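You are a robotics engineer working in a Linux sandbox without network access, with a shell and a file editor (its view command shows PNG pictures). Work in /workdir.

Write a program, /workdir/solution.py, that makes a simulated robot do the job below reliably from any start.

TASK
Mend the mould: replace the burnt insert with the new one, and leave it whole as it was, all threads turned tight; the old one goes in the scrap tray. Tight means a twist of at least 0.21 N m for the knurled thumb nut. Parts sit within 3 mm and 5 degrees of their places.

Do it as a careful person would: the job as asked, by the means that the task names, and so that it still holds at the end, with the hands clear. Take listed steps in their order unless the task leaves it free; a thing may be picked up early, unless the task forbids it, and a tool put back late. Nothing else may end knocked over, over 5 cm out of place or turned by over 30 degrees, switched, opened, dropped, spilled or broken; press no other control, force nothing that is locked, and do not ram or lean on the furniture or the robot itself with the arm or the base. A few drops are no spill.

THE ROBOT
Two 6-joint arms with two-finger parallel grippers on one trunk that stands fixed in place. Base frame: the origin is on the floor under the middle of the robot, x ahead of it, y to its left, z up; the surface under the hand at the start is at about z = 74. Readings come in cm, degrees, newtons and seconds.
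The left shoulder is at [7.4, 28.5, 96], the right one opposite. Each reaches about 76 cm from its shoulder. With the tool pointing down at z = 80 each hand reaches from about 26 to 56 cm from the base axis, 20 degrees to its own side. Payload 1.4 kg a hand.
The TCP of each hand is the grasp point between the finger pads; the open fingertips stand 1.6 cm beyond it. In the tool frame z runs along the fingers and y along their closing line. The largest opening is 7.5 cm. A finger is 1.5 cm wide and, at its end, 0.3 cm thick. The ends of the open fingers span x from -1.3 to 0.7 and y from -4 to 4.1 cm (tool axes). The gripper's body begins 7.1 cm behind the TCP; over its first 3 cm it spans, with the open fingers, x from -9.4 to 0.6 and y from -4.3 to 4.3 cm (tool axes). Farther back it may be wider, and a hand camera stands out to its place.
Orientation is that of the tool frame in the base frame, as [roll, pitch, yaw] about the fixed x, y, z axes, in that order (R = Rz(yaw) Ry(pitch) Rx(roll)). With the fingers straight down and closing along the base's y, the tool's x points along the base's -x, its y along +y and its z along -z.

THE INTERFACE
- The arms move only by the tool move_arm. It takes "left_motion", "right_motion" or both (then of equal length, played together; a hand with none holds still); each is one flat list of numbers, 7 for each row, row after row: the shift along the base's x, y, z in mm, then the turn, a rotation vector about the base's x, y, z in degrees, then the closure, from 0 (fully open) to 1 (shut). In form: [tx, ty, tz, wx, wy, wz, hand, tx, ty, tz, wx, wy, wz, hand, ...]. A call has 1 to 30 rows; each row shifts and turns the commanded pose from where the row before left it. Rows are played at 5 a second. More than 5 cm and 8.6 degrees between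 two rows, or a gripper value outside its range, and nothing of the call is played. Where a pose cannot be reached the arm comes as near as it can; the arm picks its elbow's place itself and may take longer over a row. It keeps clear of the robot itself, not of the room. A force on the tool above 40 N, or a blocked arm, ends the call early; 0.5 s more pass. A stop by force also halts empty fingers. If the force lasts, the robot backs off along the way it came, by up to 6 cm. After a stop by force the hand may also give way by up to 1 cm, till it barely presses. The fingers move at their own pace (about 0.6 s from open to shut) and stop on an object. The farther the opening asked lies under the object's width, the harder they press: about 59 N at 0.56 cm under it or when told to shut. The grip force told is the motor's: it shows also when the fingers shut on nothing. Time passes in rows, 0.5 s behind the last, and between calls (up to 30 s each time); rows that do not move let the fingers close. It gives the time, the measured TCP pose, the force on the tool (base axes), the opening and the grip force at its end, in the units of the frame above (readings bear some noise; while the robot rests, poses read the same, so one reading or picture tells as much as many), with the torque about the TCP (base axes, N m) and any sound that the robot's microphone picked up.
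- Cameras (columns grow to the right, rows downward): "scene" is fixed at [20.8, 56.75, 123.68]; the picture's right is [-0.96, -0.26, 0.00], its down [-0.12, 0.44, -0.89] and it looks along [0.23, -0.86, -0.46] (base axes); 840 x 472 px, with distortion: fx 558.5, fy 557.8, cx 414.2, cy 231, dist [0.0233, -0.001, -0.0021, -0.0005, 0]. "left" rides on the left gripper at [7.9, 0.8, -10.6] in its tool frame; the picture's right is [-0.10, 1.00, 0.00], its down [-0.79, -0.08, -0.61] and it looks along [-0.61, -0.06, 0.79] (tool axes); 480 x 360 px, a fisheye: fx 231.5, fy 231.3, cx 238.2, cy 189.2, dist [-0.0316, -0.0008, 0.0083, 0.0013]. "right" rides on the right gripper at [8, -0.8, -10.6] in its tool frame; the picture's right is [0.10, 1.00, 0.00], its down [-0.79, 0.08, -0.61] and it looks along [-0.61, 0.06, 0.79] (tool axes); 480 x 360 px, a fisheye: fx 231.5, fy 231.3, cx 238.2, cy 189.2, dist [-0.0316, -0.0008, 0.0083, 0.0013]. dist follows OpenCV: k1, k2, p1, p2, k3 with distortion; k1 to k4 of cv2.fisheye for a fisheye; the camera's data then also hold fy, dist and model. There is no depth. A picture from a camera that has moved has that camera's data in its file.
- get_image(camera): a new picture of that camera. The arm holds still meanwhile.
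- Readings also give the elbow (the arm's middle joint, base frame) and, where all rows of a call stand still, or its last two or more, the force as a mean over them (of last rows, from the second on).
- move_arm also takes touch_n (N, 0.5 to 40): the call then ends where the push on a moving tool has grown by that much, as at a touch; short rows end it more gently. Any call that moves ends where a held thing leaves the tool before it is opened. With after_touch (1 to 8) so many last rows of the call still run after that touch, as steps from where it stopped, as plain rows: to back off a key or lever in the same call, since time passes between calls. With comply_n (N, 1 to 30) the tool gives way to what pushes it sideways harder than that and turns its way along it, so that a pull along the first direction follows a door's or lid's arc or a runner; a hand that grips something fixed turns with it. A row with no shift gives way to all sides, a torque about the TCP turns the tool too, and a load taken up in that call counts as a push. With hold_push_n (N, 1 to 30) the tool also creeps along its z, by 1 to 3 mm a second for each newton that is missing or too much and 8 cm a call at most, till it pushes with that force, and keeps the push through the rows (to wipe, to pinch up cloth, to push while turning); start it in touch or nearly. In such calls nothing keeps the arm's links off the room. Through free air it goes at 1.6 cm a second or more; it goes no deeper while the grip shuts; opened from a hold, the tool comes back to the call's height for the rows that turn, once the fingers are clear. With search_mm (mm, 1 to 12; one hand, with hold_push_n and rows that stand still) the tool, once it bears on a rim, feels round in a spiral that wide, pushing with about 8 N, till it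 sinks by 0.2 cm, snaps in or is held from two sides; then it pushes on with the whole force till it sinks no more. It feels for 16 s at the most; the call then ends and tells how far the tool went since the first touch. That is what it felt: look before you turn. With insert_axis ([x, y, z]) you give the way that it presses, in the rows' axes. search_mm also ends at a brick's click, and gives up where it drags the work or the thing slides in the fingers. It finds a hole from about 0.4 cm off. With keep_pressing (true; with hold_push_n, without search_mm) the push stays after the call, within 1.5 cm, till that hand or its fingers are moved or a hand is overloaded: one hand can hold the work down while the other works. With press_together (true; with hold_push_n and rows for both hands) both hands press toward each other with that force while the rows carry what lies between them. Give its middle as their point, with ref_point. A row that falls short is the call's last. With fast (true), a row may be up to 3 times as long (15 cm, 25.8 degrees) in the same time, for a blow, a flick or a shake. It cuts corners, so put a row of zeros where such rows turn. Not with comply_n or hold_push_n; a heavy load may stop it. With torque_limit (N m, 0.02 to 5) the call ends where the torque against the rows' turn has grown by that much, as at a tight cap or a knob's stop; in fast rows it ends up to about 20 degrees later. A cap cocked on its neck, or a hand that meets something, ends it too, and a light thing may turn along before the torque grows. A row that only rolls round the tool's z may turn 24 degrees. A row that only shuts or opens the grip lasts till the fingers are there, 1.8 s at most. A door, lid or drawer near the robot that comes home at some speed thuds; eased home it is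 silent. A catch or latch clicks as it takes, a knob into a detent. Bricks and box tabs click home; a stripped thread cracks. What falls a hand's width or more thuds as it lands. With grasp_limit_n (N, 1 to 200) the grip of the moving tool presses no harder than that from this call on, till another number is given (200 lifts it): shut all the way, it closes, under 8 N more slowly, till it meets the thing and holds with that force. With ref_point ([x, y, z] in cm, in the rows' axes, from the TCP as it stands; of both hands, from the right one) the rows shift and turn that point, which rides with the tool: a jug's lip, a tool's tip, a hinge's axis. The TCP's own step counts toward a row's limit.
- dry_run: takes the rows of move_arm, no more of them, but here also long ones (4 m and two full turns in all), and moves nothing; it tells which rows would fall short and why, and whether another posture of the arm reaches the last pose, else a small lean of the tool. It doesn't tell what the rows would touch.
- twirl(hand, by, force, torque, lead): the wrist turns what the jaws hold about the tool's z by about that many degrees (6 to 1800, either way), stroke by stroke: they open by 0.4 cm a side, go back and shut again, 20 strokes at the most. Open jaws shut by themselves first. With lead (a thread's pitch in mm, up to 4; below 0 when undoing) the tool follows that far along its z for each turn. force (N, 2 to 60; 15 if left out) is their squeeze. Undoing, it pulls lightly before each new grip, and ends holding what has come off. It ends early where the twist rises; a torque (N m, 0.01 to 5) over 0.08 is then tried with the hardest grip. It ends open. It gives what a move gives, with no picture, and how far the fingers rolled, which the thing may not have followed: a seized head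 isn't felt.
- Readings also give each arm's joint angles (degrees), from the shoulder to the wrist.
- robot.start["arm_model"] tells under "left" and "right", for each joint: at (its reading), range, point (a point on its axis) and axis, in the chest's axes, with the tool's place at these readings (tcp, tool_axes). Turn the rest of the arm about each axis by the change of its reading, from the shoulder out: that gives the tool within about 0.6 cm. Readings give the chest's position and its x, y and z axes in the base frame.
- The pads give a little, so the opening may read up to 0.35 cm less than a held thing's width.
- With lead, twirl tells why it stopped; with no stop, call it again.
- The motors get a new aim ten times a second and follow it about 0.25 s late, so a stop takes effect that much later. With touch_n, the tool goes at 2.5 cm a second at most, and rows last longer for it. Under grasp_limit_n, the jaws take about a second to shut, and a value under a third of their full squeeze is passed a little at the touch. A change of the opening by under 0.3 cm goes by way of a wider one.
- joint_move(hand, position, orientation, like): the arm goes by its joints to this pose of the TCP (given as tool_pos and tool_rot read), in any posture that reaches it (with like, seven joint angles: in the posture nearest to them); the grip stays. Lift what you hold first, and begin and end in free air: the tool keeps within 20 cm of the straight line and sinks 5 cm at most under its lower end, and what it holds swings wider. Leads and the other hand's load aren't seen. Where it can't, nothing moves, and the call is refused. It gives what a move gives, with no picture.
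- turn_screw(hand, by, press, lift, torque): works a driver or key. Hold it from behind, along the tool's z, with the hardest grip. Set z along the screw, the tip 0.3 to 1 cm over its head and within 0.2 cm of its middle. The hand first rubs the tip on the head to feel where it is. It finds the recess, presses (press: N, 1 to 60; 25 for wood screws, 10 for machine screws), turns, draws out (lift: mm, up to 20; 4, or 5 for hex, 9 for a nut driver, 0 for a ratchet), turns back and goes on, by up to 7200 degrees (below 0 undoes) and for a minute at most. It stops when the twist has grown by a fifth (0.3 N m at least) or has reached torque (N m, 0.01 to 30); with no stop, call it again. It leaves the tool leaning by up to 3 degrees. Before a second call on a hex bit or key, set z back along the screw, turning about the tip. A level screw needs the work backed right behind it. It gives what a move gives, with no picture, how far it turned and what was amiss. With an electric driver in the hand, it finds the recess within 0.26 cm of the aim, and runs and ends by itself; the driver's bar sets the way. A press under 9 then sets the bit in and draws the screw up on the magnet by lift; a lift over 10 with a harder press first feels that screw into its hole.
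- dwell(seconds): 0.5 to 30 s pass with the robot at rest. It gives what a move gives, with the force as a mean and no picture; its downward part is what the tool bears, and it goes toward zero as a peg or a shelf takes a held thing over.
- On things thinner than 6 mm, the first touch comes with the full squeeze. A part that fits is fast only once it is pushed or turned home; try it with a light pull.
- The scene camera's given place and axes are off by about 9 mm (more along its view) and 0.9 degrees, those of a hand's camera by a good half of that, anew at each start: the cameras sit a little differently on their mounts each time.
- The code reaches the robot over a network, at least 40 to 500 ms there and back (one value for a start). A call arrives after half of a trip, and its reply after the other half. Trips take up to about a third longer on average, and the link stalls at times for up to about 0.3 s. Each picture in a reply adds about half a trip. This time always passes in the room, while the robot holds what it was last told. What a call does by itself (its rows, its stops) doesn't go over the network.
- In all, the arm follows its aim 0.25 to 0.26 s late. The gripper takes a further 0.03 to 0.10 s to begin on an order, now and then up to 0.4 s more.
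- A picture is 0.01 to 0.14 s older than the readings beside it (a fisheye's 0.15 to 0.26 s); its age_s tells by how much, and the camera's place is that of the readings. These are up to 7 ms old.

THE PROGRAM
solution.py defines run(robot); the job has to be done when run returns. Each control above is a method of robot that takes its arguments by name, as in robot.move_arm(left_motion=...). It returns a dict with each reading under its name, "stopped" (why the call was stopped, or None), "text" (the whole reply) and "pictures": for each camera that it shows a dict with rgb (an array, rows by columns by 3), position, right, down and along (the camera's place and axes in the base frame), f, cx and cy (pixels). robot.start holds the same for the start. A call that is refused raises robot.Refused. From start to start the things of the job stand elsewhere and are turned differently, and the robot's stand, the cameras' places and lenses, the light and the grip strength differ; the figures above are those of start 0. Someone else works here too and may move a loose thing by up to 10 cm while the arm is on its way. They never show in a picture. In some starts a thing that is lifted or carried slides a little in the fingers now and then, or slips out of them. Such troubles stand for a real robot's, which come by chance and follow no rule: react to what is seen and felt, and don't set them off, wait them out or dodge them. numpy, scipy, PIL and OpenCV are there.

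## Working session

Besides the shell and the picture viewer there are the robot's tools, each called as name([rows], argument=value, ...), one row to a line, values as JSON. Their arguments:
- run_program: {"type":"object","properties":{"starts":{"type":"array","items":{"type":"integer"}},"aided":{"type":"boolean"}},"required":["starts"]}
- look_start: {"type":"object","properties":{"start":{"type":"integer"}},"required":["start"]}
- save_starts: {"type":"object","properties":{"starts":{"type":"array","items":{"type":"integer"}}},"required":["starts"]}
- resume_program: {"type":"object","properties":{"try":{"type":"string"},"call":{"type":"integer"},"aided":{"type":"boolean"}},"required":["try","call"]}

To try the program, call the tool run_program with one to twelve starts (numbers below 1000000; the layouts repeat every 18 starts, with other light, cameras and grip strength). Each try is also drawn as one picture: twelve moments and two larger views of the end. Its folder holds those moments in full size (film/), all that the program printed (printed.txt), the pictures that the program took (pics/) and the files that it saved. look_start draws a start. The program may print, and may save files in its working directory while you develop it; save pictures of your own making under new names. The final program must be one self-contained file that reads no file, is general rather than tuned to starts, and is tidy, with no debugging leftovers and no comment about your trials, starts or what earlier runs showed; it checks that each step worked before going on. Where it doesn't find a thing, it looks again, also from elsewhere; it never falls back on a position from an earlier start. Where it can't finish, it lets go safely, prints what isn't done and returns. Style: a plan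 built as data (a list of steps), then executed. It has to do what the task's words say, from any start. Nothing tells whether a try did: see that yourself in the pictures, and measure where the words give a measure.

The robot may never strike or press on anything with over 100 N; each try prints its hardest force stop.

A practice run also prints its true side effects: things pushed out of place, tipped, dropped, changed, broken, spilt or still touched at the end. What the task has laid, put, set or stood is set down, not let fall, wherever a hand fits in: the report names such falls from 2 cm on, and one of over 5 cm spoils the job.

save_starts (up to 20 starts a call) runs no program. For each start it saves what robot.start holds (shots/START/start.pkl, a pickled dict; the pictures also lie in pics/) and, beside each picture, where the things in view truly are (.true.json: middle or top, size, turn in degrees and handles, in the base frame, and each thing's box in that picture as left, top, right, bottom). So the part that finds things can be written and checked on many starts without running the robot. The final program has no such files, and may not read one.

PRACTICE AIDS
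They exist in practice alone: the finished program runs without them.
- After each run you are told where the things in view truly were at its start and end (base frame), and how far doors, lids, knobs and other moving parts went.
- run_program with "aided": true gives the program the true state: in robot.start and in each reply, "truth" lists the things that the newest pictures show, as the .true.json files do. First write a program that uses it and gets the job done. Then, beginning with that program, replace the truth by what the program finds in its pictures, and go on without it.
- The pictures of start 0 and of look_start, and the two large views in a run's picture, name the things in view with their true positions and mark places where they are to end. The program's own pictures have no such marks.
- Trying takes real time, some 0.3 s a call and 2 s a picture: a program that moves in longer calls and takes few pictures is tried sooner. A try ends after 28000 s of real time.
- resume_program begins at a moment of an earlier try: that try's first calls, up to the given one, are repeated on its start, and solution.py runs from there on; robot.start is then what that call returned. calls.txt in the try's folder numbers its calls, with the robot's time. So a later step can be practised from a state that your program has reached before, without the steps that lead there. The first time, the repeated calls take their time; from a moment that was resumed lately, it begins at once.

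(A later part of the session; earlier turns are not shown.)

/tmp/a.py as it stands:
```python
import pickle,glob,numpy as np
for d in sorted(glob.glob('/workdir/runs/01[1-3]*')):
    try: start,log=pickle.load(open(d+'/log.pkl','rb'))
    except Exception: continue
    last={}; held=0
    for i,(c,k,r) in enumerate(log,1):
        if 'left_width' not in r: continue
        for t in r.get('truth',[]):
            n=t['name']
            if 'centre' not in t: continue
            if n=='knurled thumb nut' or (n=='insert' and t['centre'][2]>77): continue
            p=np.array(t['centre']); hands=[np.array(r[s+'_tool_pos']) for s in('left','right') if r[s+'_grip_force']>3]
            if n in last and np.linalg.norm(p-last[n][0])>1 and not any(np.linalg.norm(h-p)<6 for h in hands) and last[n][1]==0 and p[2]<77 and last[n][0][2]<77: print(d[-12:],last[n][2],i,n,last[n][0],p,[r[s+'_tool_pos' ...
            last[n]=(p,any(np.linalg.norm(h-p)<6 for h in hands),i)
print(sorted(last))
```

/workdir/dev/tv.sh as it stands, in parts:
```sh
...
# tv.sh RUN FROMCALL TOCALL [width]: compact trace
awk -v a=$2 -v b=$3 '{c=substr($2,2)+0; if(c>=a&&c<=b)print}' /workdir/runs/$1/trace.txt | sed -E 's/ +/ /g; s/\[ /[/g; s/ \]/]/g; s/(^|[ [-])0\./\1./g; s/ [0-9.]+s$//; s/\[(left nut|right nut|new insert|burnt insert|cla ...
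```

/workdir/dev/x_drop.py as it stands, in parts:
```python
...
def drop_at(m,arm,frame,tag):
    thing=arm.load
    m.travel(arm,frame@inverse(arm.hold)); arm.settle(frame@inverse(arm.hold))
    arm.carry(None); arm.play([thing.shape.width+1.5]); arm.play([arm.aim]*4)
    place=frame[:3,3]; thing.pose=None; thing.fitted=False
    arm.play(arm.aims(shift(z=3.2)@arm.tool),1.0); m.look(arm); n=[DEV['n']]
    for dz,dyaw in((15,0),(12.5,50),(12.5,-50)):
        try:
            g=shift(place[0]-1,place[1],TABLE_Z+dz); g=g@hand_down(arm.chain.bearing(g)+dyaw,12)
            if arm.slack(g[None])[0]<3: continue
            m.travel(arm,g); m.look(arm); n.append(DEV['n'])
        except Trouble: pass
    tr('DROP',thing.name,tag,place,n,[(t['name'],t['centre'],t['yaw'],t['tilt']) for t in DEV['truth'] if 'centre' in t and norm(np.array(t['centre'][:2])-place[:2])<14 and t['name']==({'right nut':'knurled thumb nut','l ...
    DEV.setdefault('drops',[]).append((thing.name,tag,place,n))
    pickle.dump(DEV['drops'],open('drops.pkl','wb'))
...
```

```bash
cd /workdir/dev
sed -i "s/if n=='knurled thumb nut' or/if n=='jaw pad' and t['centre'][1]>40 or n in('black-tipped post strap','gripper jaw','pasted negative plate','knurled thumb nut') or/" /tmp/a.py; python3 /tmp/a.py | cut -c1-170 | head -20
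```

```text
013_start109 241 242 clamp bar [ 30.2 -19.1  76. ] [ 35.5 -17.3  76. ] [[26.69, 32.82, 97.34], [30.11, -18.33, 81.51]]
013_start112 190 191 insert [ 27.5 -11.8  76. ] [ 24.  -16.1  76. ] [[28.98, 34.28, 97.51], [26.62, -11.9, 81.26]]
013_start116 219 220 insert [ 42.1 -34.   76. ] [ 36.6 -29.4  76. ] [[29.19, 34.21, 97.8], [42.13, -33.98, 81.45]]
['burnt insert', 'clamp bar', 'insert', 'jaw pad', 'leaflet', 'lock pin', 'scrap tray']
```

run_program(starts=[126,127,128,130,131,132,133,134,137,138,139,142], aided=true)

```text
start 126: the program ran to its end; ended at 504 s after 221 calls; force stops 0; side effects: none; picture: runs/014_start126/film.png
truly, at the start (base frame, cm): insert middle [44.4, -9.5, 78.0], turned -90.0 degrees; insert middle [39.8, -40.1, 76.0], turned 35.0 degrees; insert middle [44.4, -24.5, 78.0], turned -90.0 degrees; insert middle [50.6, -9.5, 78.0], turned 90.0 degrees; insert middle [50.6, -17.0, 78.0], turned 90.0 degrees; insert middle [50.6, -24.5, 78.0], turned 90.0 degrees; clamp bar middle [47.5, -17.0, 80.3], turned -90.0 degrees; knurled thumb nut middle [47.5, -4.2, 80.1], turned -90.0 degrees; knurled thumb nut middle [47.5, -29.8, 80.1], turned -90.0 degrees; burnt insert middle [44.4, -17.0, 78.0], turned -90.0 degrees; mould scrap top [39.9, 7.4, 74.4], turned -72.0 degrees; lock pin middle [34.0, 63.1, 75.6], turned -90.0 degrees; jaw pad middle [44.5, 63.5, 75.7], turned -90.0 degrees; jaw pad middle [25.5, 8.0, 75.7], turned -87.0 degrees; gripper jaw middle [54.0, 63.5, 78.6], turned -90.0 degrees; scrap tray middle [39.9, 7.4, 75.5], turned -72.0 degrees
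truly, at the end (base frame, cm): insert middle [44.4, -9.5, 78.0], turned -90.0 degrees; insert middle [36.8, -39.2, 76.0], turned 35.0 degrees; insert middle [44.3, -24.5, 78.0], turned -91.0 degrees; insert middle [50.6, -9.5, 78.0], turned 90.0 degrees; insert middle [50.6, -17.0, 78.0], turned 90.0 degrees; insert middle [50.6, -24.5, 78.0], turned 90.0 degrees; clamp bar middle [42.4, -39.8, 76.9], turned -114.0 degrees; knurled thumb nut middle [49.0, 10.8, 75.5], turned -132.0 degrees; knurled thumb nut middle [47.0, -54.9, 75.0], turned -164.0 degrees; burnt insert middle [44.4, -17.0, 78.0], turned -90.0 degrees; mould scrap top [39.9, 7.4, 74.4], turned -72.0 degrees; jaw pad middle [25.5, 8.0, 75.7], turned -87.0 degrees; lock pin middle [34.0, 63.1, 75.6], turned -90.0 degrees; scrap tray middle [39.9, 7.4, 75.5], turned -72.0 degrees; jaw pad middle [44.5, 63.5, 75.7], turned -90.0 degrees; gripper jaw middle [54.0, 63.5, 78.6], turned -90.0 degrees
done

start 127: the program ran to its end; ended at 492 s after 218 calls; force stops 0; side effects: none; picture: runs/014_start127/film.png
truly, at the start (base frame, cm): insert middle [44.4, -4.5, 78.0], turned -90.0 degrees; insert middle [38.0, -33.5, 76.0], turned 32.0 degrees; insert middle [44.4, -19.5, 78.0], turned -90.0 degrees; insert middle [50.6, -4.5, 78.0], turned 90.0 degrees; insert middle [50.6, -12.0, 78.0], turned 90.0 degrees; insert middle [50.6, -19.5, 78.0], turned 90.0 degrees; clamp bar middle [47.5, -12.0, 80.3], turned -90.0 degrees; knurled thumb nut middle [47.5, 0.8, 80.1], turned -90.0 degrees; knurled thumb nut middle [47.5, -24.8, 80.1], turned -90.0 degrees; burnt insert middle [44.4, -12.0, 78.0], turned -90.0 degrees; mould scrap top [43.5, 13.3, 74.4], turned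 20.0 degrees; jaw pad middle [25.5, 13.0, 75.7], turned -87.0 degrees; scrap tray middle [43.5, 13.3, 75.5], turned 20.0 degrees
truly, at the end (base frame, cm): insert middle [44.4, -4.5, 78.0], turned -90.0 degrees; insert middle [38.5, -33.3, 76.0], turned 38.0 degrees; insert middle [44.4, -19.5, 78.0], turned -90.0 degrees; insert middle [50.6, -4.5, 78.0], turned 90.0 degrees; insert middle [50.6, -12.0, 78.0], turned 90.0 degrees; insert middle [50.6, -19.5, 78.0], turned 90.0 degrees; clamp bar middle [46.3, -11.8, 82.1], turned -89.0 degrees; knurled thumb nut middle [62.1, 48.1, 74.3], turned -117.0 degrees; knurled thumb nut middle [36.7, -28.8, 75.0], turned -55.0 degrees; burnt insert middle [44.4, -12.0, 78.0], turned -90.0 degrees; mould scrap top [43.5, 13.3, 74.4], turned 20.0 degrees; jaw pad middle [25.5, 13.0, 75.7], turned -87.0 degrees; scrap tray middle [43.5, 13.3, 75.5], turned 20.0 degrees; black-tipped post strap middle [45.3, -65.5, 75.9], turned 0.0 degrees
done

start 128: the program ran to its end; ended at 560 s after 240 calls; force stops 0; side effects: mould nut1 on the floor; picture: runs/014_start128/film.png
truly, at the start (base frame, cm): insert middle [44.4, 0.5, 78.0], turned -90.0 degrees; insert middle [33.9, -30.6, 76.0], turned 74.0 degrees; insert middle [44.4, -14.5, 78.0], turned -90.0 degrees; insert middle [50.6, 0.5, 78.0], turned 90.0 degrees; insert middle [50.6, -7.0, 78.0], turned 90.0 degrees; insert middle [50.6, -14.5, 78.0], turned 90.0 degrees; clamp bar middle [47.5, -7.0, 80.3], turned -90.0 degrees; knurled thumb nut middle [47.5, 5.8, 80.1], turned -90.0 degrees; knurled thumb nut middle [47.5, -19.8, 80.1], turned -90.0 degrees; burnt insert middle [44.4, -7.0, 78.0], turned -90.0 degrees; mould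 scrap top [44.4, 20.6, 74.4], turned -54.0 degrees; jaw pad middle [25.5, 18.0, 75.7], turned -87.0 degrees; scrap tray middle [44.4, 20.6, 75.5], turned -54.0 degrees; leaflet middle [72.1, -16.8, 87.3], turned -108.0 degrees
truly, at the end (base frame, cm): insert middle [44.4, 0.5, 78.0], turned -90.0 degrees; insert middle [33.3, -30.5, 76.0], turned 74.0 degrees; insert middle [44.4, -14.5, 78.0], turned -90.0 degrees; insert middle [50.6, 0.5, 78.0], turned 90.0 degrees; insert middle [50.6, -7.0, 78.0], turned 90.0 degrees; insert middle [50.6, -14.5, 78.0], turned 90.0 degrees; clamp bar middle [49.6, -6.8, 80.8], turned -90.0 degrees; knurled thumb nut middle [51.9, 6.6, 77.0], turned -95.0 degrees; knurled thumb nut middle [75.5, -259.9, 1.0], turned 177.0 degrees; burnt insert middle [36.4, -5.4, 76.3], turned -99.0 degrees; mould scrap top [44.4, 20.6, 74.4], turned -54.0 degrees; jaw pad middle [25.5, 18.0, 75.7], turned -87.0 degrees; scrap tray middle [44.4, 20.6, 75.5], turned -54.0 degrees; black-tipped post strap middle [45.3, -60.5, 75.9], turned 0.0 degrees; pasted negative plate middle [45.3, -68.5, 81.6], turned 0.0 degrees
solution.py:265: RuntimeWarning: invalid value encountered in divide
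  scores.append((value * seen).sum(-1) / (seen.sum(-1) + 0.15 * seen.shape[-1]))
solution.py:340: RuntimeWarning: Mean of empty slice.
  if all(norm(at - other).mean() > 2.5 * blur for other, _ in chosen):
  ret = ret.dtype.type(ret / rcount)
done

start 130: the program ran to its end; ended at 529 s after 221 calls; force stops 0; side effects: none; picture: runs/014_start130/film.png
truly, at the start (base frame, cm): insert middle [44.4, 0.5, 78.0], turned -90.0 degrees; insert middle [27.5, -11.8, 76.0], turned -57.0 degrees; insert middle [44.4, -14.5, 78.0], turned -90.0 degrees; insert middle [50.6, 0.5, 78.0], turned 90.0 degrees; insert middle [50.6, -7.0, 78.0], turned 90.0 degrees; insert middle [50.6, -14.5, 78.0], turned 90.0 degrees; clamp bar middle [47.5, -7.0, 80.3], turned -90.0 degrees; knurled thumb nut middle [47.5, 5.8, 80.1], turned -90.0 degrees; knurled thumb nut middle [47.5, -19.8, 80.1], turned -90.0 degrees; burnt insert middle [44.4, -7.0, 78.0], turned -90.0 degrees; mould scrap top [49.1, 24.0, 74.4], turned -128.0 degrees; jaw pad middle [25.5, 18.0, 75.7], turned -87.0 degrees; scrap tray middle [49.1, 24.0, 75.5], turned -128.0 degrees; pasted negative plate middle [45.3, -68.5, 81.6], turned 0.0 degrees; black-tipped post strap middle [45.3, -60.5, 75.9], turned 0.0 degrees; pasted negative plate middle [45.3, -72.1, 81.6], turned 0.0 degrees
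truly, at the end (base frame, cm): insert middle [44.4, 0.5, 78.0], turned -90.0 degrees; insert middle [32.2, -18.0, 76.0], turned -59.0 degrees; insert middle [44.4, -14.5, 78.0], turned -90.0 degrees; insert middle [50.6, 0.5, 78.0], turned 90.0 degrees; insert middle [50.6, -7.0, 78.0], turned 90.0 degrees; insert middle [50.6, -14.5, 78.0], turned 90.0 degrees; clamp bar middle [46.0, -7.4, 82.0], turned -93.0 degrees; knurled thumb nut middle [36.4, 9.9, 75.0], turned -52.0 degrees; knurled thumb nut middle [44.4, -20.9, 77.5], turned -90.0 degrees; burnt insert middle [44.4, -7.0, 78.0], turned -90.0 degrees; mould scrap top [49.1, 24.0, 74.4], turned -128.0 degrees; jaw pad middle [25.5, 18.0, 75.7], turned -87.0 degrees; scrap tray middle [49.1, 24.0, 75.5], turned -128.0 degrees; black-tipped post strap middle [45.3, -60.5, 75.9], turned 0.0 degrees; pasted negative plate middle [45.3, -68.5, 81.6], turned 0.0 degrees
done

start 131: the program ran to its end; ended at 547 s after 228 calls; force stops 0; side effects: none; picture: runs/014_start131/film.png
truly, at the start (base frame, cm): insert middle [44.4, 0.5, 78.0], turned -90.0 degrees; insert middle [34.4, -25.0, 76.0], turned 161.0 degrees; insert middle [44.4, -14.5, 78.0], turned -90.0 degrees; insert middle [50.6, 0.5, 78.0], turned 90.0 degrees; insert middle [50.6, -7.0, 78.0], turned 90.0 degrees; insert middle [50.6, -14.5, 78.0], turned 90.0 degrees; clamp bar middle [47.5, -7.0, 80.3], turned -90.0 degrees; knurled thumb nut middle [47.5, 5.8, 80.1], turned -90.0 degrees; knurled thumb nut middle [47.5, -19.8, 80.1], turned -90.0 degrees; burnt insert middle [44.4, -7.0, 78.0], turned -90.0 degrees; mould scrap top [48.4, 24.8, 74.4], turned -113.0 degrees; jaw pad middle [25.5, 18.0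, 75.7], turned -87.0 degrees; scrap tray middle [48.4, 24.8, 75.5], turned -113.0 degrees; black-tipped post strap middle [45.3, -60.5, 75.9], turned 0.0 degrees; pasted negative plate middle [45.3, -68.5, 81.6], turned 0.0 degrees; pasted negative plate middle [45.3, -72.1, 81.6], turned 0.0 degrees
truly, at the end (base frame, cm): insert middle [44.4, 0.5, 78.0], turned -90.0 degrees; insert middle [34.8, -24.3, 76.0], turned 162.0 degrees; insert middle [44.4, -14.5, 78.0], turned -90.0 degrees; insert middle [50.6, 0.5, 78.0], turned 90.0 degrees; insert middle [50.6, -7.0, 78.0], turned 90.0 degrees; insert middle [50.6, -14.5, 78.0], turned 90.0 degrees; clamp bar middle [43.9, -15.4, 82.0], turned -77.0 degrees; knurled thumb nut middle [36.4, 10.0, 75.0], turned -57.0 degrees; knurled thumb nut middle [57.4, -16.3, 75.5], turned -99.0 degrees; burnt insert middle [44.4, -7.0, 78.0], turned -90.0 degrees; mould scrap top [48.4, 24.8, 74.4], turned -113.0 degrees; jaw pad middle [25.5, 18.0, 75.7], turned -87.0 degrees; scrap tray middle [48.4, 24.8, 75.5], turned -113.0 degrees; black-tipped post strap middle [45.3, -60.5, 75.9], turned 0.0 degrees; pasted negative plate middle [45.3, -68.5, 81.6], turned 0.0 degrees
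done

start 132: the program ran to its end; ended at 510 s after 226 calls; force stops 0; side effects: none; picture: runs/014_start132/film.png
truly, at the start (base frame, cm): insert middle [44.4, 5.5, 78.0], turned -90.0 degrees; insert middle [52.1, -25.7, 76.0], turned 160.0 degrees; insert middle [44.4, -9.5, 78.0], turned -90.0 degrees; insert middle [50.6, 5.5, 78.0], turned 90.0 degrees; insert middle [50.6, -2.0, 78.0], turned 90.0 degrees; insert middle [50.6, -9.5, 78.0], turned 90.0 degrees; clamp bar middle [47.5, -2.0, 80.3], turned -90.0 degrees; knurled thumb nut middle [47.5, 10.8, 80.1], turned -90.0 degrees; knurled thumb nut middle [47.5, -14.8, 80.1], turned -90.0 degrees; burnt insert middle [44.4, -2.0, 78.0], turned -90.0 degrees; mould scrap top [39.0, 20.3, 74.4], turned -93.0 degrees; pasted negative plate middle [45.3, -63.5, 81.6], turned 0.0 degrees; black-tipped post strap middle [45.3, -55.5, 75.9], turned 0.0 degrees; pasted negative plate middle [45.3, -67.1, 81.6], turned 0.0 degrees; jaw pad middle [25.5, 23.0, 75.7], turned -87.0 degrees; pasted negative plate middle [45.3, -70.7, 81.6], turned 0.0 degrees
truly, at the end (base frame, cm): insert middle [44.4, 5.5, 78.0], turned -90.0 degrees; insert middle [52.0, -24.5, 76.0], turned -158.0 degrees; insert middle [44.4, -9.5, 78.0], turned -90.0 degrees; insert middle [50.6, 5.5, 78.0], turned 90.0 degrees; insert middle [50.6, -2.1, 78.0], turned 90.0 degrees; insert middle [50.6, -9.5, 78.0], turned 90.0 degrees; clamp bar middle [37.1, 1.3, 79.1], turned 179.0 degrees; knurled thumb nut middle [41.5, 10.7, 77.0], turned -54.0 degrees; knurled thumb nut middle [36.6, -19.1, 75.0], turned -48.0 degrees; burnt insert middle [44.5, -2.1, 78.0], turned -90.0 degrees; mould scrap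 top [39.0, 20.3, 74.4], turned -93.0 degrees; jaw pad middle [25.5, 23.0, 75.7], turned -87.0 degrees; scrap tray middle [39.0, 20.3, 75.5], turned -93.0 degrees; black-tipped post strap middle [45.3, -55.5, 75.9], turned 0.0 degrees; pasted negative plate middle [45.3, -63.5, 81.6], turned 0.0 degrees; pasted negative plate middle [45.3, -67.1, 81.6], turned 0.0 degrees
solution.py:265: RuntimeWarning: invalid value encountered in divide
  scores.append((value * seen).sum(-1) / (seen.sum(-1) + 0.15 * seen.shape[-1]))
solution.py:340: RuntimeWarning: Mean of empty slice.
  if all(norm(at - other).mean() > 2.5 * blur for other, _ in chosen):
  ret = ret.dtype.type(ret / rcount)
done

start 133: the program ran to its end; ended at 563 s after 236 calls; force stops 0; side effects: mould insert1 is still touched; picture: runs/014_start133/film.png
truly, at the start (base frame, cm): insert middle [44.4, 5.5, 78.0], turned -90.0 degrees; insert middle [32.6, 7.8, 76.0], turned 75.0 degrees; insert middle [44.4, -9.5, 78.0], turned -90.0 degrees; insert middle [50.6, 5.5, 78.0], turned 90.0 degrees; insert middle [50.6, -2.0, 78.0], turned 90.0 degrees; insert middle [50.6, -9.5, 78.0], turned 90.0 degrees; clamp bar middle [47.5, -2.0, 80.3], turned -90.0 degrees; knurled thumb nut middle [47.5, 10.8, 80.1], turned -90.0 degrees; knurled thumb nut middle [47.5, -14.8, 80.1], turned -90.0 degrees; burnt insert middle [44.4, -2.0, 78.0], turned -90.0 degrees; mould scrap top [39.4, 27.9, 74.4], turned -117.0 degrees; jaw pad middle [25.5, 23.0, 75.7], turned -87.0 degrees; scrap tray middle [39.4, 27.9, 75.5], turned -117.0 degrees
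truly, at the end (base frame, cm): insert middle [44.4, 5.5, 78.0], turned -90.0 degrees; insert middle [34.8, 10.4, 84.4], turned 73.0 degrees; insert middle [44.4, -9.5, 78.0], turned -90.0 degrees; insert middle [50.6, 5.5, 78.0], turned 90.0 degrees; insert middle [50.7, -2.0, 78.0], turned 90.0 degrees; insert middle [50.6, -9.5, 78.0], turned 90.0 degrees; clamp bar middle [47.6, -2.0, 80.3], turned -90.0 degrees; knurled thumb nut middle [36.4, 14.8, 75.0], turned -59.0 degrees; knurled thumb nut middle [41.5, -14.9, 77.0], turned -55.0 degrees; burnt insert middle [36.7, -1.8, 76.3], turned -67.0 degrees; mould scrap top [39.4, 27.9, 74.4], turned -117.0 degrees; jaw pad middle [25.5, 23.0, 75.7], turned -87.0 degrees; scrap tray middle [39.4, 27.9, 75.5], turned -117.0 degrees; leaflet middle [74.1, -11.8, 87.3], turned -102.0 degrees
Trying to take the hands away: the right arm could not reach its goal.
Trying to take the hands away: the right arm could not reach its goal.
Trying to take the hands away: the right arm could not reach its goal.
Trying to take the hands away: the right arm could not reach its goal.
Trying to take the hands away: the right arm could not reach its goal.
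Trying to take the hands away: the right arm could not reach its goal.
FAILED at take the hands away
Trying to take the hands away: the right arm could not reach its goal.
Trying to take the hands away: the right arm could not reach its goal.
Trying to take the hands away: the right arm could not reach its goal.
Trying to take the hands away: the right arm could not reach its goal.
Trying to take the hands away: the right arm could not reach its goal.
Trying to take the hands away: the right arm could not reach its goal.

start 134: the program ran to its end; ended at 535 s after 228 calls; force stops 0; side effects: none; picture: runs/014_start134/film.png
truly, at the start (base frame, cm): insert middle [44.4, -4.5, 78.0], turned -90.0 degrees; insert middle [42.1, -34.0, 76.0], turned 64.0 degrees; insert middle [44.4, -19.5, 78.0], turned -90.0 degrees; insert middle [50.6, -4.5, 78.0], turned 90.0 degrees; insert middle [50.6, -12.0, 78.0], turned 90.0 degrees; insert middle [50.6, -19.5, 78.0], turned 90.0 degrees; clamp bar middle [47.5, -12.0, 80.3], turned -90.0 degrees; knurled thumb nut middle [47.5, 0.8, 80.1], turned -90.0 degrees; knurled thumb nut middle [47.5, -24.8, 80.1], turned -90.0 degrees; burnt insert middle [44.4, -12.0, 78.0], turned -90.0 degrees; mould scrap top [57.2, 14.5, 74.4], turned -80.0 degrees; lock pin middle [34.0, 68.1, 75.6], turned -90.0 degrees; leaflet middle [67.8, -18.0, 87.3], turned -95.0 degrees; jaw pad middle [25.5, 13.0, 75.7], turned -87.0 degrees; jaw pad middle [44.5, 68.5, 75.7], turned -90.0 degrees; gripper jaw middle [54.0, 68.5, 78.6], turned -90.0 degrees
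truly, at the end (base frame, cm): insert middle [44.4, -4.5, 78.0], turned -90.0 degrees; insert middle [42.1, -34.0, 76.0], turned 64.0 degrees; insert middle [44.4, -19.5, 78.0], turned -90.0 degrees; insert middle [50.6, -4.5, 78.0], turned 90.0 degrees; insert middle [50.6, -12.0, 78.0], turned 90.0 degrees; insert middle [50.6, -19.5, 78.0], turned 90.0 degrees; clamp bar middle [47.6, -12.1, 80.3], turned -90.0 degrees; knurled thumb nut middle [44.3, 1.9, 77.5], turned -90.0 degrees; knurled thumb nut middle [52.6, -25.0, 77.0], turned -134.0 degrees; burnt insert middle [35.1, -14.7, 75.6], turned 35.0 degrees; mould scrap top [57.2, 14.5, 74.4], turned -80.0 degrees; jaw pad middle [25.5, 13.0, 75.7], turned -87.0 degrees; lock pin middle [34.0, 68.1, 75.6], turned -90.0 degrees; scrap tray middle [57.2, 14.5, 75.5], turned -80.0 degrees; jaw pad middle [44.5, 68.5, 75.7], turned -90.0 degrees; black-tipped post strap middle [45.3, -65.5, 75.9], turned 0.0 degrees
done

start 137: the program ran to its end; ended at 520 s after 237 calls; force stops 0; side effects: none; picture: runs/014_start137/film.png
truly, at the start (base frame, cm): insert middle [44.4, -4.5, 78.0], turned -90.0 degrees; insert middle [28.1, -24.0, 76.0], turned 139.0 degrees; insert middle [44.4, -19.5, 78.0], turned -90.0 degrees; insert middle [50.6, -4.5, 78.0], turned 90.0 degrees; insert middle [50.6, -12.0, 78.0], turned 90.0 degrees; insert middle [50.6, -19.5, 78.0], turned 90.0 degrees; clamp bar middle [47.5, -12.0, 80.3], turned -90.0 degrees; knurled thumb nut middle [47.5, 0.8, 80.1], turned -90.0 degrees; knurled thumb nut middle [47.5, -24.8, 80.1], turned -90.0 degrees; burnt insert middle [44.4, -12.0, 78.0], turned -90.0 degrees; mould scrap top [51.4, 12.0, 74.4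], turned 117.0 degrees; jaw pad middle [25.5, 13.0, 75.7], turned -87.0 degrees; scrap tray middle [51.4, 12.0, 75.5], turned 117.0 degrees
truly, at the end (base frame, cm): insert middle [44.4, -4.5, 78.0], turned -90.0 degrees; insert middle [26.6, -23.5, 76.0], turned 148.0 degrees; insert middle [44.4, -19.5, 78.0], turned -90.0 degrees; insert middle [50.6, -4.5, 78.0], turned 90.0 degrees; insert middle [50.6, -12.0, 78.0], turned 90.0 degrees; insert middle [50.6, -19.5, 78.0], turned 90.0 degrees; clamp bar middle [33.6, -12.2, 75.2], turned -88.0 degrees; knurled thumb nut middle [36.3, 4.9, 75.0], turned 24.0 degrees; burnt insert middle [44.4, -12.0, 78.0], turned -90.0 degrees; mould scrap top [51.4, 12.0, 74.4], turned 117.0 degrees; jaw pad middle [25.5, 13.0, 75.7], turned -87.0 degrees; scrap tray middle [51.4, 12.0, 75.5], turned 117.0 degrees; black-tipped post strap middle [45.3, -65.5, 75.9], turned 0.0 degrees; jaw pad middle [44.5, 68.5, 75.7], turned -90.0 degrees
done

start 138: the program ran to its end; ended at 319 s after 130 calls; force stops 0; side effects: none; picture: runs/014_start138/film.png
truly, at the start (base frame, cm): insert middle [44.4, -4.5, 78.0], turned -90.0 degrees; insert middle [43.0, -32.7, 76.0], turned -2.0 degrees; insert middle [44.4, -19.5, 78.0], turned -90.0 degrees; insert middle [50.6, -4.5, 78.0], turned 90.0 degrees; insert middle [50.6, -12.0, 78.0], turned 90.0 degrees; insert middle [50.6, -19.5, 78.0], turned 90.0 degrees; clamp bar middle [47.5, -12.0, 80.3], turned -90.0 degrees; knurled thumb nut middle [47.5, 0.8, 80.1], turned -90.0 degrees; knurled thumb nut middle [47.5, -24.8, 80.1], turned -90.0 degrees; burnt insert middle [44.4, -12.0, 78.0], turned -90.0 degrees; mould scrap top [42.4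, 12.2, 74.4], turned -80.0 degrees; jaw pad middle [25.5, 13.0, 75.7], turned -87.0 degrees; scrap tray middle [42.4, 12.2, 75.5], turned -80.0 degrees
truly, at the end (base frame, cm): insert middle [44.4, -4.5, 78.0], turned -90.0 degrees; insert middle [44.3, -34.5, 76.0], turned -2.0 degrees; insert middle [44.4, -19.5, 78.0], turned -90.0 degrees; insert middle [50.6, -4.5, 78.0], turned 90.0 degrees; insert middle [50.6, -12.0, 78.0], turned 90.0 degrees; insert middle [50.6, -19.5, 78.0], turned 90.0 degrees; clamp bar middle [47.5, -12.0, 80.3], turned -90.0 degrees; knurled thumb nut middle [47.5, 0.8, 80.1], turned -90.0 degrees; knurled thumb nut middle [36.6, -28.8, 75.0], turned -57.0 degrees; burnt insert middle [44.4, -12.0, 78.0], turned -90.0 degrees; mould scrap top [42.4, 12.2, 74.4], turned -80.0 degrees; jaw pad middle [25.5, 13.0, 75.7], turned -87.0 degrees; scrap tray middle [42.4, 12.2, 75.5], turned -80.0 degrees; black-tipped post strap middle [45.3, -65.5, 75.9], turned 0.0 degrees
done

start 139: the program ran to its end; ended at 488 s after 213 calls; force stops 0; side effects: mould nut1 on the floor; picture: runs/014_start139/film.png
truly, at the start (base frame, cm): insert middle [44.4, 5.5, 78.0], turned -90.0 degrees; insert middle [33.0, -1.9, 76.0], turned 51.0 degrees; insert middle [44.4, -9.5, 78.0], turned -90.0 degrees; insert middle [50.6, 5.5, 78.0], turned 90.0 degrees; insert middle [50.6, -2.0, 78.0], turned 90.0 degrees; insert middle [50.6, -9.5, 78.0], turned 90.0 degrees; clamp bar middle [47.5, -2.0, 80.3], turned -90.0 degrees; knurled thumb nut middle [47.5, 10.8, 80.1], turned -90.0 degrees; knurled thumb nut middle [47.5, -14.8, 80.1], turned -90.0 degrees; burnt insert middle [44.4, -2.0, 78.0], turned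 -90.0 degrees; mould scrap top [40.1, 27.0, 74.4], turned -111.0 degrees; jaw pad middle [25.5, 23.0, 75.7], turned -86.0 degrees; scrap tray middle [40.1, 27.0, 75.5], turned -111.0 degrees
truly, at the end (base frame, cm): insert middle [44.4, 5.5, 78.0], turned -90.0 degrees; insert middle [31.9, -2.6, 76.0], turned 50.0 degrees; insert middle [44.4, -9.5, 78.0], turned -90.0 degrees; insert middle [50.6, 5.5, 78.0], turned 90.0 degrees; insert middle [50.6, -2.0, 78.0], turned 90.0 degrees; insert middle [50.6, -9.5, 78.0], turned 90.0 degrees; clamp bar middle [46.8, -1.4, 82.0], turned -84.0 degrees; knurled thumb nut middle [67.8, 57.8, 75.2], turned -98.0 degrees; knurled thumb nut middle [-46.3, -35.5, 1.5], turned 178.0 degrees; burnt insert middle [44.4, -2.0, 78.0], turned -90.0 degrees; mould scrap top [40.1, 27.0, 74.4], turned -111.0 degrees; jaw pad middle [25.5, 23.0, 75.7], turned -86.0 degrees; scrap tray middle [40.1, 27.0, 75.5], turned -111.0 degrees; black-tipped post strap middle [45.3, -55.5, 75.9], turned 0.0 degrees; pasted negative plate middle [45.3, -63.5, 81.6], turned 0.0 degrees; pasted negative plate middle [45.3, -67.1, 81.6], turned 0.0 degrees
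solution.py:265: RuntimeWarning: invalid value encountered in divide
  scores.append((value * seen).sum(-1) / (seen.sum(-1) + 0.15 * seen.shape[-1]))
solution.py:340: RuntimeWarning: Mean of empty slice.
  if all(norm(at - other).mean() > 2.5 * blur for other, _ in chosen):
  ret = ret.dtype.type(ret / rcount)
done

start 142: the program ran to its end; ended at 522 s after 237 calls; force stops 0; side effects: none; picture: runs/014_start142/film.png
truly, at the start (base frame, cm): insert middle [44.4, -4.5, 78.0], turned -90.0 degrees; insert middle [37.6, -18.4, 76.0], turned 87.0 degrees; insert middle [44.4, -19.5, 78.0], turned -90.0 degrees; insert middle [50.6, -4.5, 78.0], turned 90.0 degrees; insert middle [50.6, -12.0, 78.0], turned 90.0 degrees; insert middle [50.6, -19.5, 78.0], turned 90.0 degrees; clamp bar middle [47.5, -12.0, 80.3], turned -90.0 degrees; knurled thumb nut middle [47.5, 0.8, 80.1], turned -90.0 degrees; knurled thumb nut middle [47.5, -24.8, 80.1], turned -90.0 degrees; burnt insert middle [44.4, -12.0, 78.0], turned -90.0 degrees; mould scrap top [40.4, 12.4, 74.4], turned -86.0 degrees; jaw pad middle [25.5, 13.0, 75.7], turned -87.0 degrees; scrap tray middle [40.4, 12.4, 75.5], turned -86.0 degrees
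truly, at the end (base frame, cm): insert middle [44.4, -4.5, 78.0], turned -90.0 degrees; insert middle [37.5, -18.4, 76.0], turned 87.0 degrees; insert middle [44.4, -19.5, 78.0], turned -90.0 degrees; insert middle [50.6, -4.5, 78.0], turned 90.0 degrees; insert middle [50.6, -12.0, 78.0], turned 90.0 degrees; insert middle [50.6, -19.5, 78.0], turned 90.0 degrees; clamp bar middle [46.6, -12.5, 82.0], turned -94.0 degrees; knurled thumb nut middle [43.8, 2.0, 77.3], turned -84.0 degrees; knurled thumb nut middle [42.1, -26.1, 77.0], turned -119.0 degrees; burnt insert middle [44.4, -12.0, 78.0], turned -90.0 degrees; mould scrap top [40.4, 12.4, 74.4], turned -86.0 degrees; jaw pad middle [25.5, 13.0, 75.7], turned -87.0 degrees; scrap tray middle [40.4, 12.4, 75.5], turned -86.0 degrees; black-tipped post strap middle [45.3, -65.5, 75.9], turned 0.0 degrees
solution.py:265: RuntimeWarning: invalid value encountered in divide
  scores.append((value * seen).sum(-1) / (seen.sum(-1) + 0.15 * seen.shape[-1]))
solution.py:340: RuntimeWarning: Mean of empty slice.
  if all(norm(at - other).mean() > 2.5 * blur for other, _ in chosen):
  ret = ret.dtype.type(ret / rcount)
done
```

```bash
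cd /workdir/dev; for r in ../runs/014_*; do grep -h "DROP\|TROUBLE" $r/trace.txt | sed -E "s/ +/ /g; s/^ ?[0-9.]+ /${r: -3} /; s/'knurled thumb nut', //g; s/'clamp bar', //; s/'burnt insert', //; s/'insert', //g" | cut -c1-175 | uniq -f2; done | head -90
```

```text
126 c101 DROP right nut 1 [ 47.87 -29.45 81.87] [95, 97, 99, 101] [([48.4, -29.0, 80.5], -47.0, 52)]
126 c165 DROP left nut 1 [47.68 -3.85 81.87] [159, 161, 163, 165] []
126 c191 DROP clamp bar 2 [ 44.28 -17.27 81.87] [185, 187, 189, 191] [([44.2, -17.3, 82.0], -89.0, 0)]
126 c211 TROUBLE the fingers met something on the way down to the burnt insert
126 c218 TROUBLE the new insert is not where it was
127 c101 DROP right nut 2 [ 36.41 -27.71 78.57] [95, 97, 99, 101] [([36.7, -28.8, 75.0], -55.0, 0)]
127 c165 DROP left nut 1 [47.91 2.07 81.87] [159, 161, 163, 165] []
127 c187 DROP clamp bar 1 [ 46.52 -10.68 81.87] [181, 183, 185, 187] [([46.3, -11.8, 82.1], -89.0, 2)]
127 c193 TROUBLE the fingers met something on the way down to the burnt insert
127 c217 DROP new insert 2 [ 37.94 -32.4 79. ] [211, 213, 215, 217] [([38.5, -33.3, 76.0], 38.0, 0)]
128 c101 DROP right nut 0 [ 48.04 -19.34 80.67] [95, 97, 99, 101] [([47.5, -19.8, 80.9], -56.0, 0)]
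128 c168 DROP left nut 0 [46.81 6.23 80.67] [162, 164, 166, 168] [([51.9, 6.6, 77.0], -95.0, 180)]
128 c193 DROP clamp bar 0 [47.43 -6.7 80.67] [187, 189, 191, 193] [([47.6, -6.5, 82.1], -90.0, 0)]
128 c216 DROP burnt insert 4 [40.03 -6.91 79.8 ] [210, 212, 214, 216] [([36.4, -5.4, 76.3], -99.0, 90)]
128 c239 DROP new insert 5 [ 34.99 -30.76 79. ] [233, 235, 237, 239] [([33.3, -30.5, 76.0], 74.0, 0)]
130 c103 DROP right nut 5 [ 46.03 -20.36 81.67] [97, 99, 101, 103] [([44.4, -20.9, 77.5], -90.0, 90)]
130 c167 DROP left nut 2 [35.57 9.83 78.57] [161, 163, 165, 167] [([36.4, 9.9, 75.0], -52.0, 0)]
130 c195 DROP clamp bar 1 [46.27 -6.88 81.87] [189, 191, 193, 195] [([46.0, -7.3, 82.0], -93.0, 0)]
130 c215 TROUBLE the fingers met something on the way down to the burnt insert
130 c219 TROUBLE the new insert has been moved
131 c102 DROP right nut 1 [ 48.18 -20.11 81.87] [96, 98, 100, 102] [([57.4, -16.3, 75.5], -99.0, 90)]
131 c166 DROP left nut 3 [36.19 8.96 76.47] [160, 162, 164, 166] [([36.4, 10.0, 75.0], -57.0, 0)]
131 c191 DROP clamp bar 2 [44.37 -7.13 81.87] [185, 187, 189, 191] [([44.3, -6.6, 82.0], -90.0, 0)]
131 c203 TROUBLE the fingers met something on the way down to the burnt insert
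131 c227 DROP new insert 3 [ 34.97 -25.84 79. ] [221, 223, 225, 227] [([34.8, -24.3, 76.0], 162.0, 0)]
132 c104 DROP right nut 2 [ 36.2 -17.98 78.57] [98, 100, 102, 104] [([36.6, -19.1, 75.0], -48.0, 0)]
132 c170 DROP left nut 4 [42.13 11.44 81.67] [164, 166, 168, 170] [([41.5, 10.7, 77.0], -54.0, 0)]
132 c181 TROUBLE the clamp bar slipped out of the fingers
132 c201 TROUBLE the fingers met something on the way down to the burnt insert
132 c225 DROP new insert 4 [ 51.56 -25.3 79. ] [219, 221, 223, 225] [([52.0, -24.5, 76.0], -158.0, 0)]
133 c101 DROP right nut 4 [ 41.23 -14.38 81.67] [95, 97, 99, 101] [([41.5, -14.9, 77.0], -55.0, 0)]
133 c165 DROP left nut 2 [37.56 15.42 78.57] [159, 161, 163, 165] [([36.4, 14.8, 75.0], -59.0, 0)]
133 c188 DROP clamp bar 0 [47.9 -1.79 80.67] [182, 184, 186, 188] [([47.5, -2.1, 80.3], -90.0, 0)]
133 c211 DROP burnt insert 4 [40.51 -1.42 79.8 ] [205, 207, 209, 211] [([36.7, -1.8, 76.3], -67.0, 90)]
133 c223 TROUBLE the right arm could not reach its goal
134 c103 DROP right nut 0 [ 48.18 -24.3 80.67] [97, 99, 101, 103] [([52.6, -25.0, 77.0], -134.0, 180)]
134 c177 DROP left nut 5 [44.93 2.17 81.67] [171, 173, 175, 177] [([44.3, 1.9, 77.5], -90.0, 90)]
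134 c185 TROUBLE the clamp bar slipped out of the fingers
134 c206 DROP burnt insert 5 [ 38.83 -11.75 79.8 ] [200, 202, 204, 206] [([35.1, -14.7, 75.6], 35.0, 90)]
134 c227 DROP new insert 0 [ 43.17 -33.7 79. ] [221, 223, 225, 227] [([42.1, -34.0, 76.0], 64.0, 0)]
137 c102 DROP right nut 1 [ 47.82 -24.42 81.87] [96, 98, 100, 102] []
137 c170 DROP left nut 2 [36.46 4.91 78.57] [164, 166, 168, 170] [([36.3, 4.9, 75.0], 24.0, 0)]
137 c192 DROP clamp bar 4 [ 40.49 -11.84 81.87] [186, 188, 190, 192] [([33.6, -12.2, 75.2], -88.0, 108)]
137 c213 DROP burnt insert 0 [ 44.14 -12.05 78.6 ] [207, 209, 211, 213] [([44.4, -12.0, 78.0], -90.0, 0)]
137 c236 DROP new insert 2 [ 28.21 -23.87 79. ] [230, 232, 234, 236] [([26.6, -23.5, 76.0], 148.0, 0)]
138 c101 DROP right nut 3 [ 36.26 -28.13 76.47] [95, 97, 99, 101] [([36.6, -28.8, 75.0], -57.0, 0)]
138 c104 TROUBLE the way leads out of the right arm's reach
138 c106 TROUBLE the right arm could not reach its goal
138 c107 TROUBLE the way leads out of the right arm's reach
138 c108 TROUBLE the right arm could not reach its goal
138 c122 TROUBLE the way leads out of the right arm's reach
139 c101 DROP right nut 1 [ 47.65 -14.31 81.87] [95, 97, 99, 101] [([48.4, -13.8, 80.4], -51.0, 53)]
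139 c165 DROP left nut 1 [48.39 11.28 81.87] [159, 161, 163, 165] []
139 c189 DROP clamp bar 1 [46.71 -1.59 81.87] [183, 185, 187, 189] [([46.0, -1.7, 82.0], -87.0, 0)]
139 c195 TROUBLE the fingers met something on the way down to the burnt insert
139 c205 TROUBLE the way leads out of the right arm's reach
142 c102 DROP right nut 5 [ 44.6 -25.86 81.67] [96, 98, 100, 102] [([42.1, -26.1, 77.0], -119.0, 180)]
142 c181 DROP left nut 5 [46.41 1.69 81.67] [175, 177, 179, 181] [([43.8, 2.0, 77.3], -84.0, 48)]
142 c204 DROP clamp bar 1 [ 46.28 -12.51 81.87] [198, 200, 202, 204] [([46.0, -12.5, 82.0], -93.0, 0)]
142 c212 TROUBLE the fingers met something on the way down to the burnt insert
142 c236 DROP new insert 1 [ 36.97 -17.93 79. ] [230, 232, 234, 236] [([37.5, -18.4, 76.0], 87.0, 0)]
```

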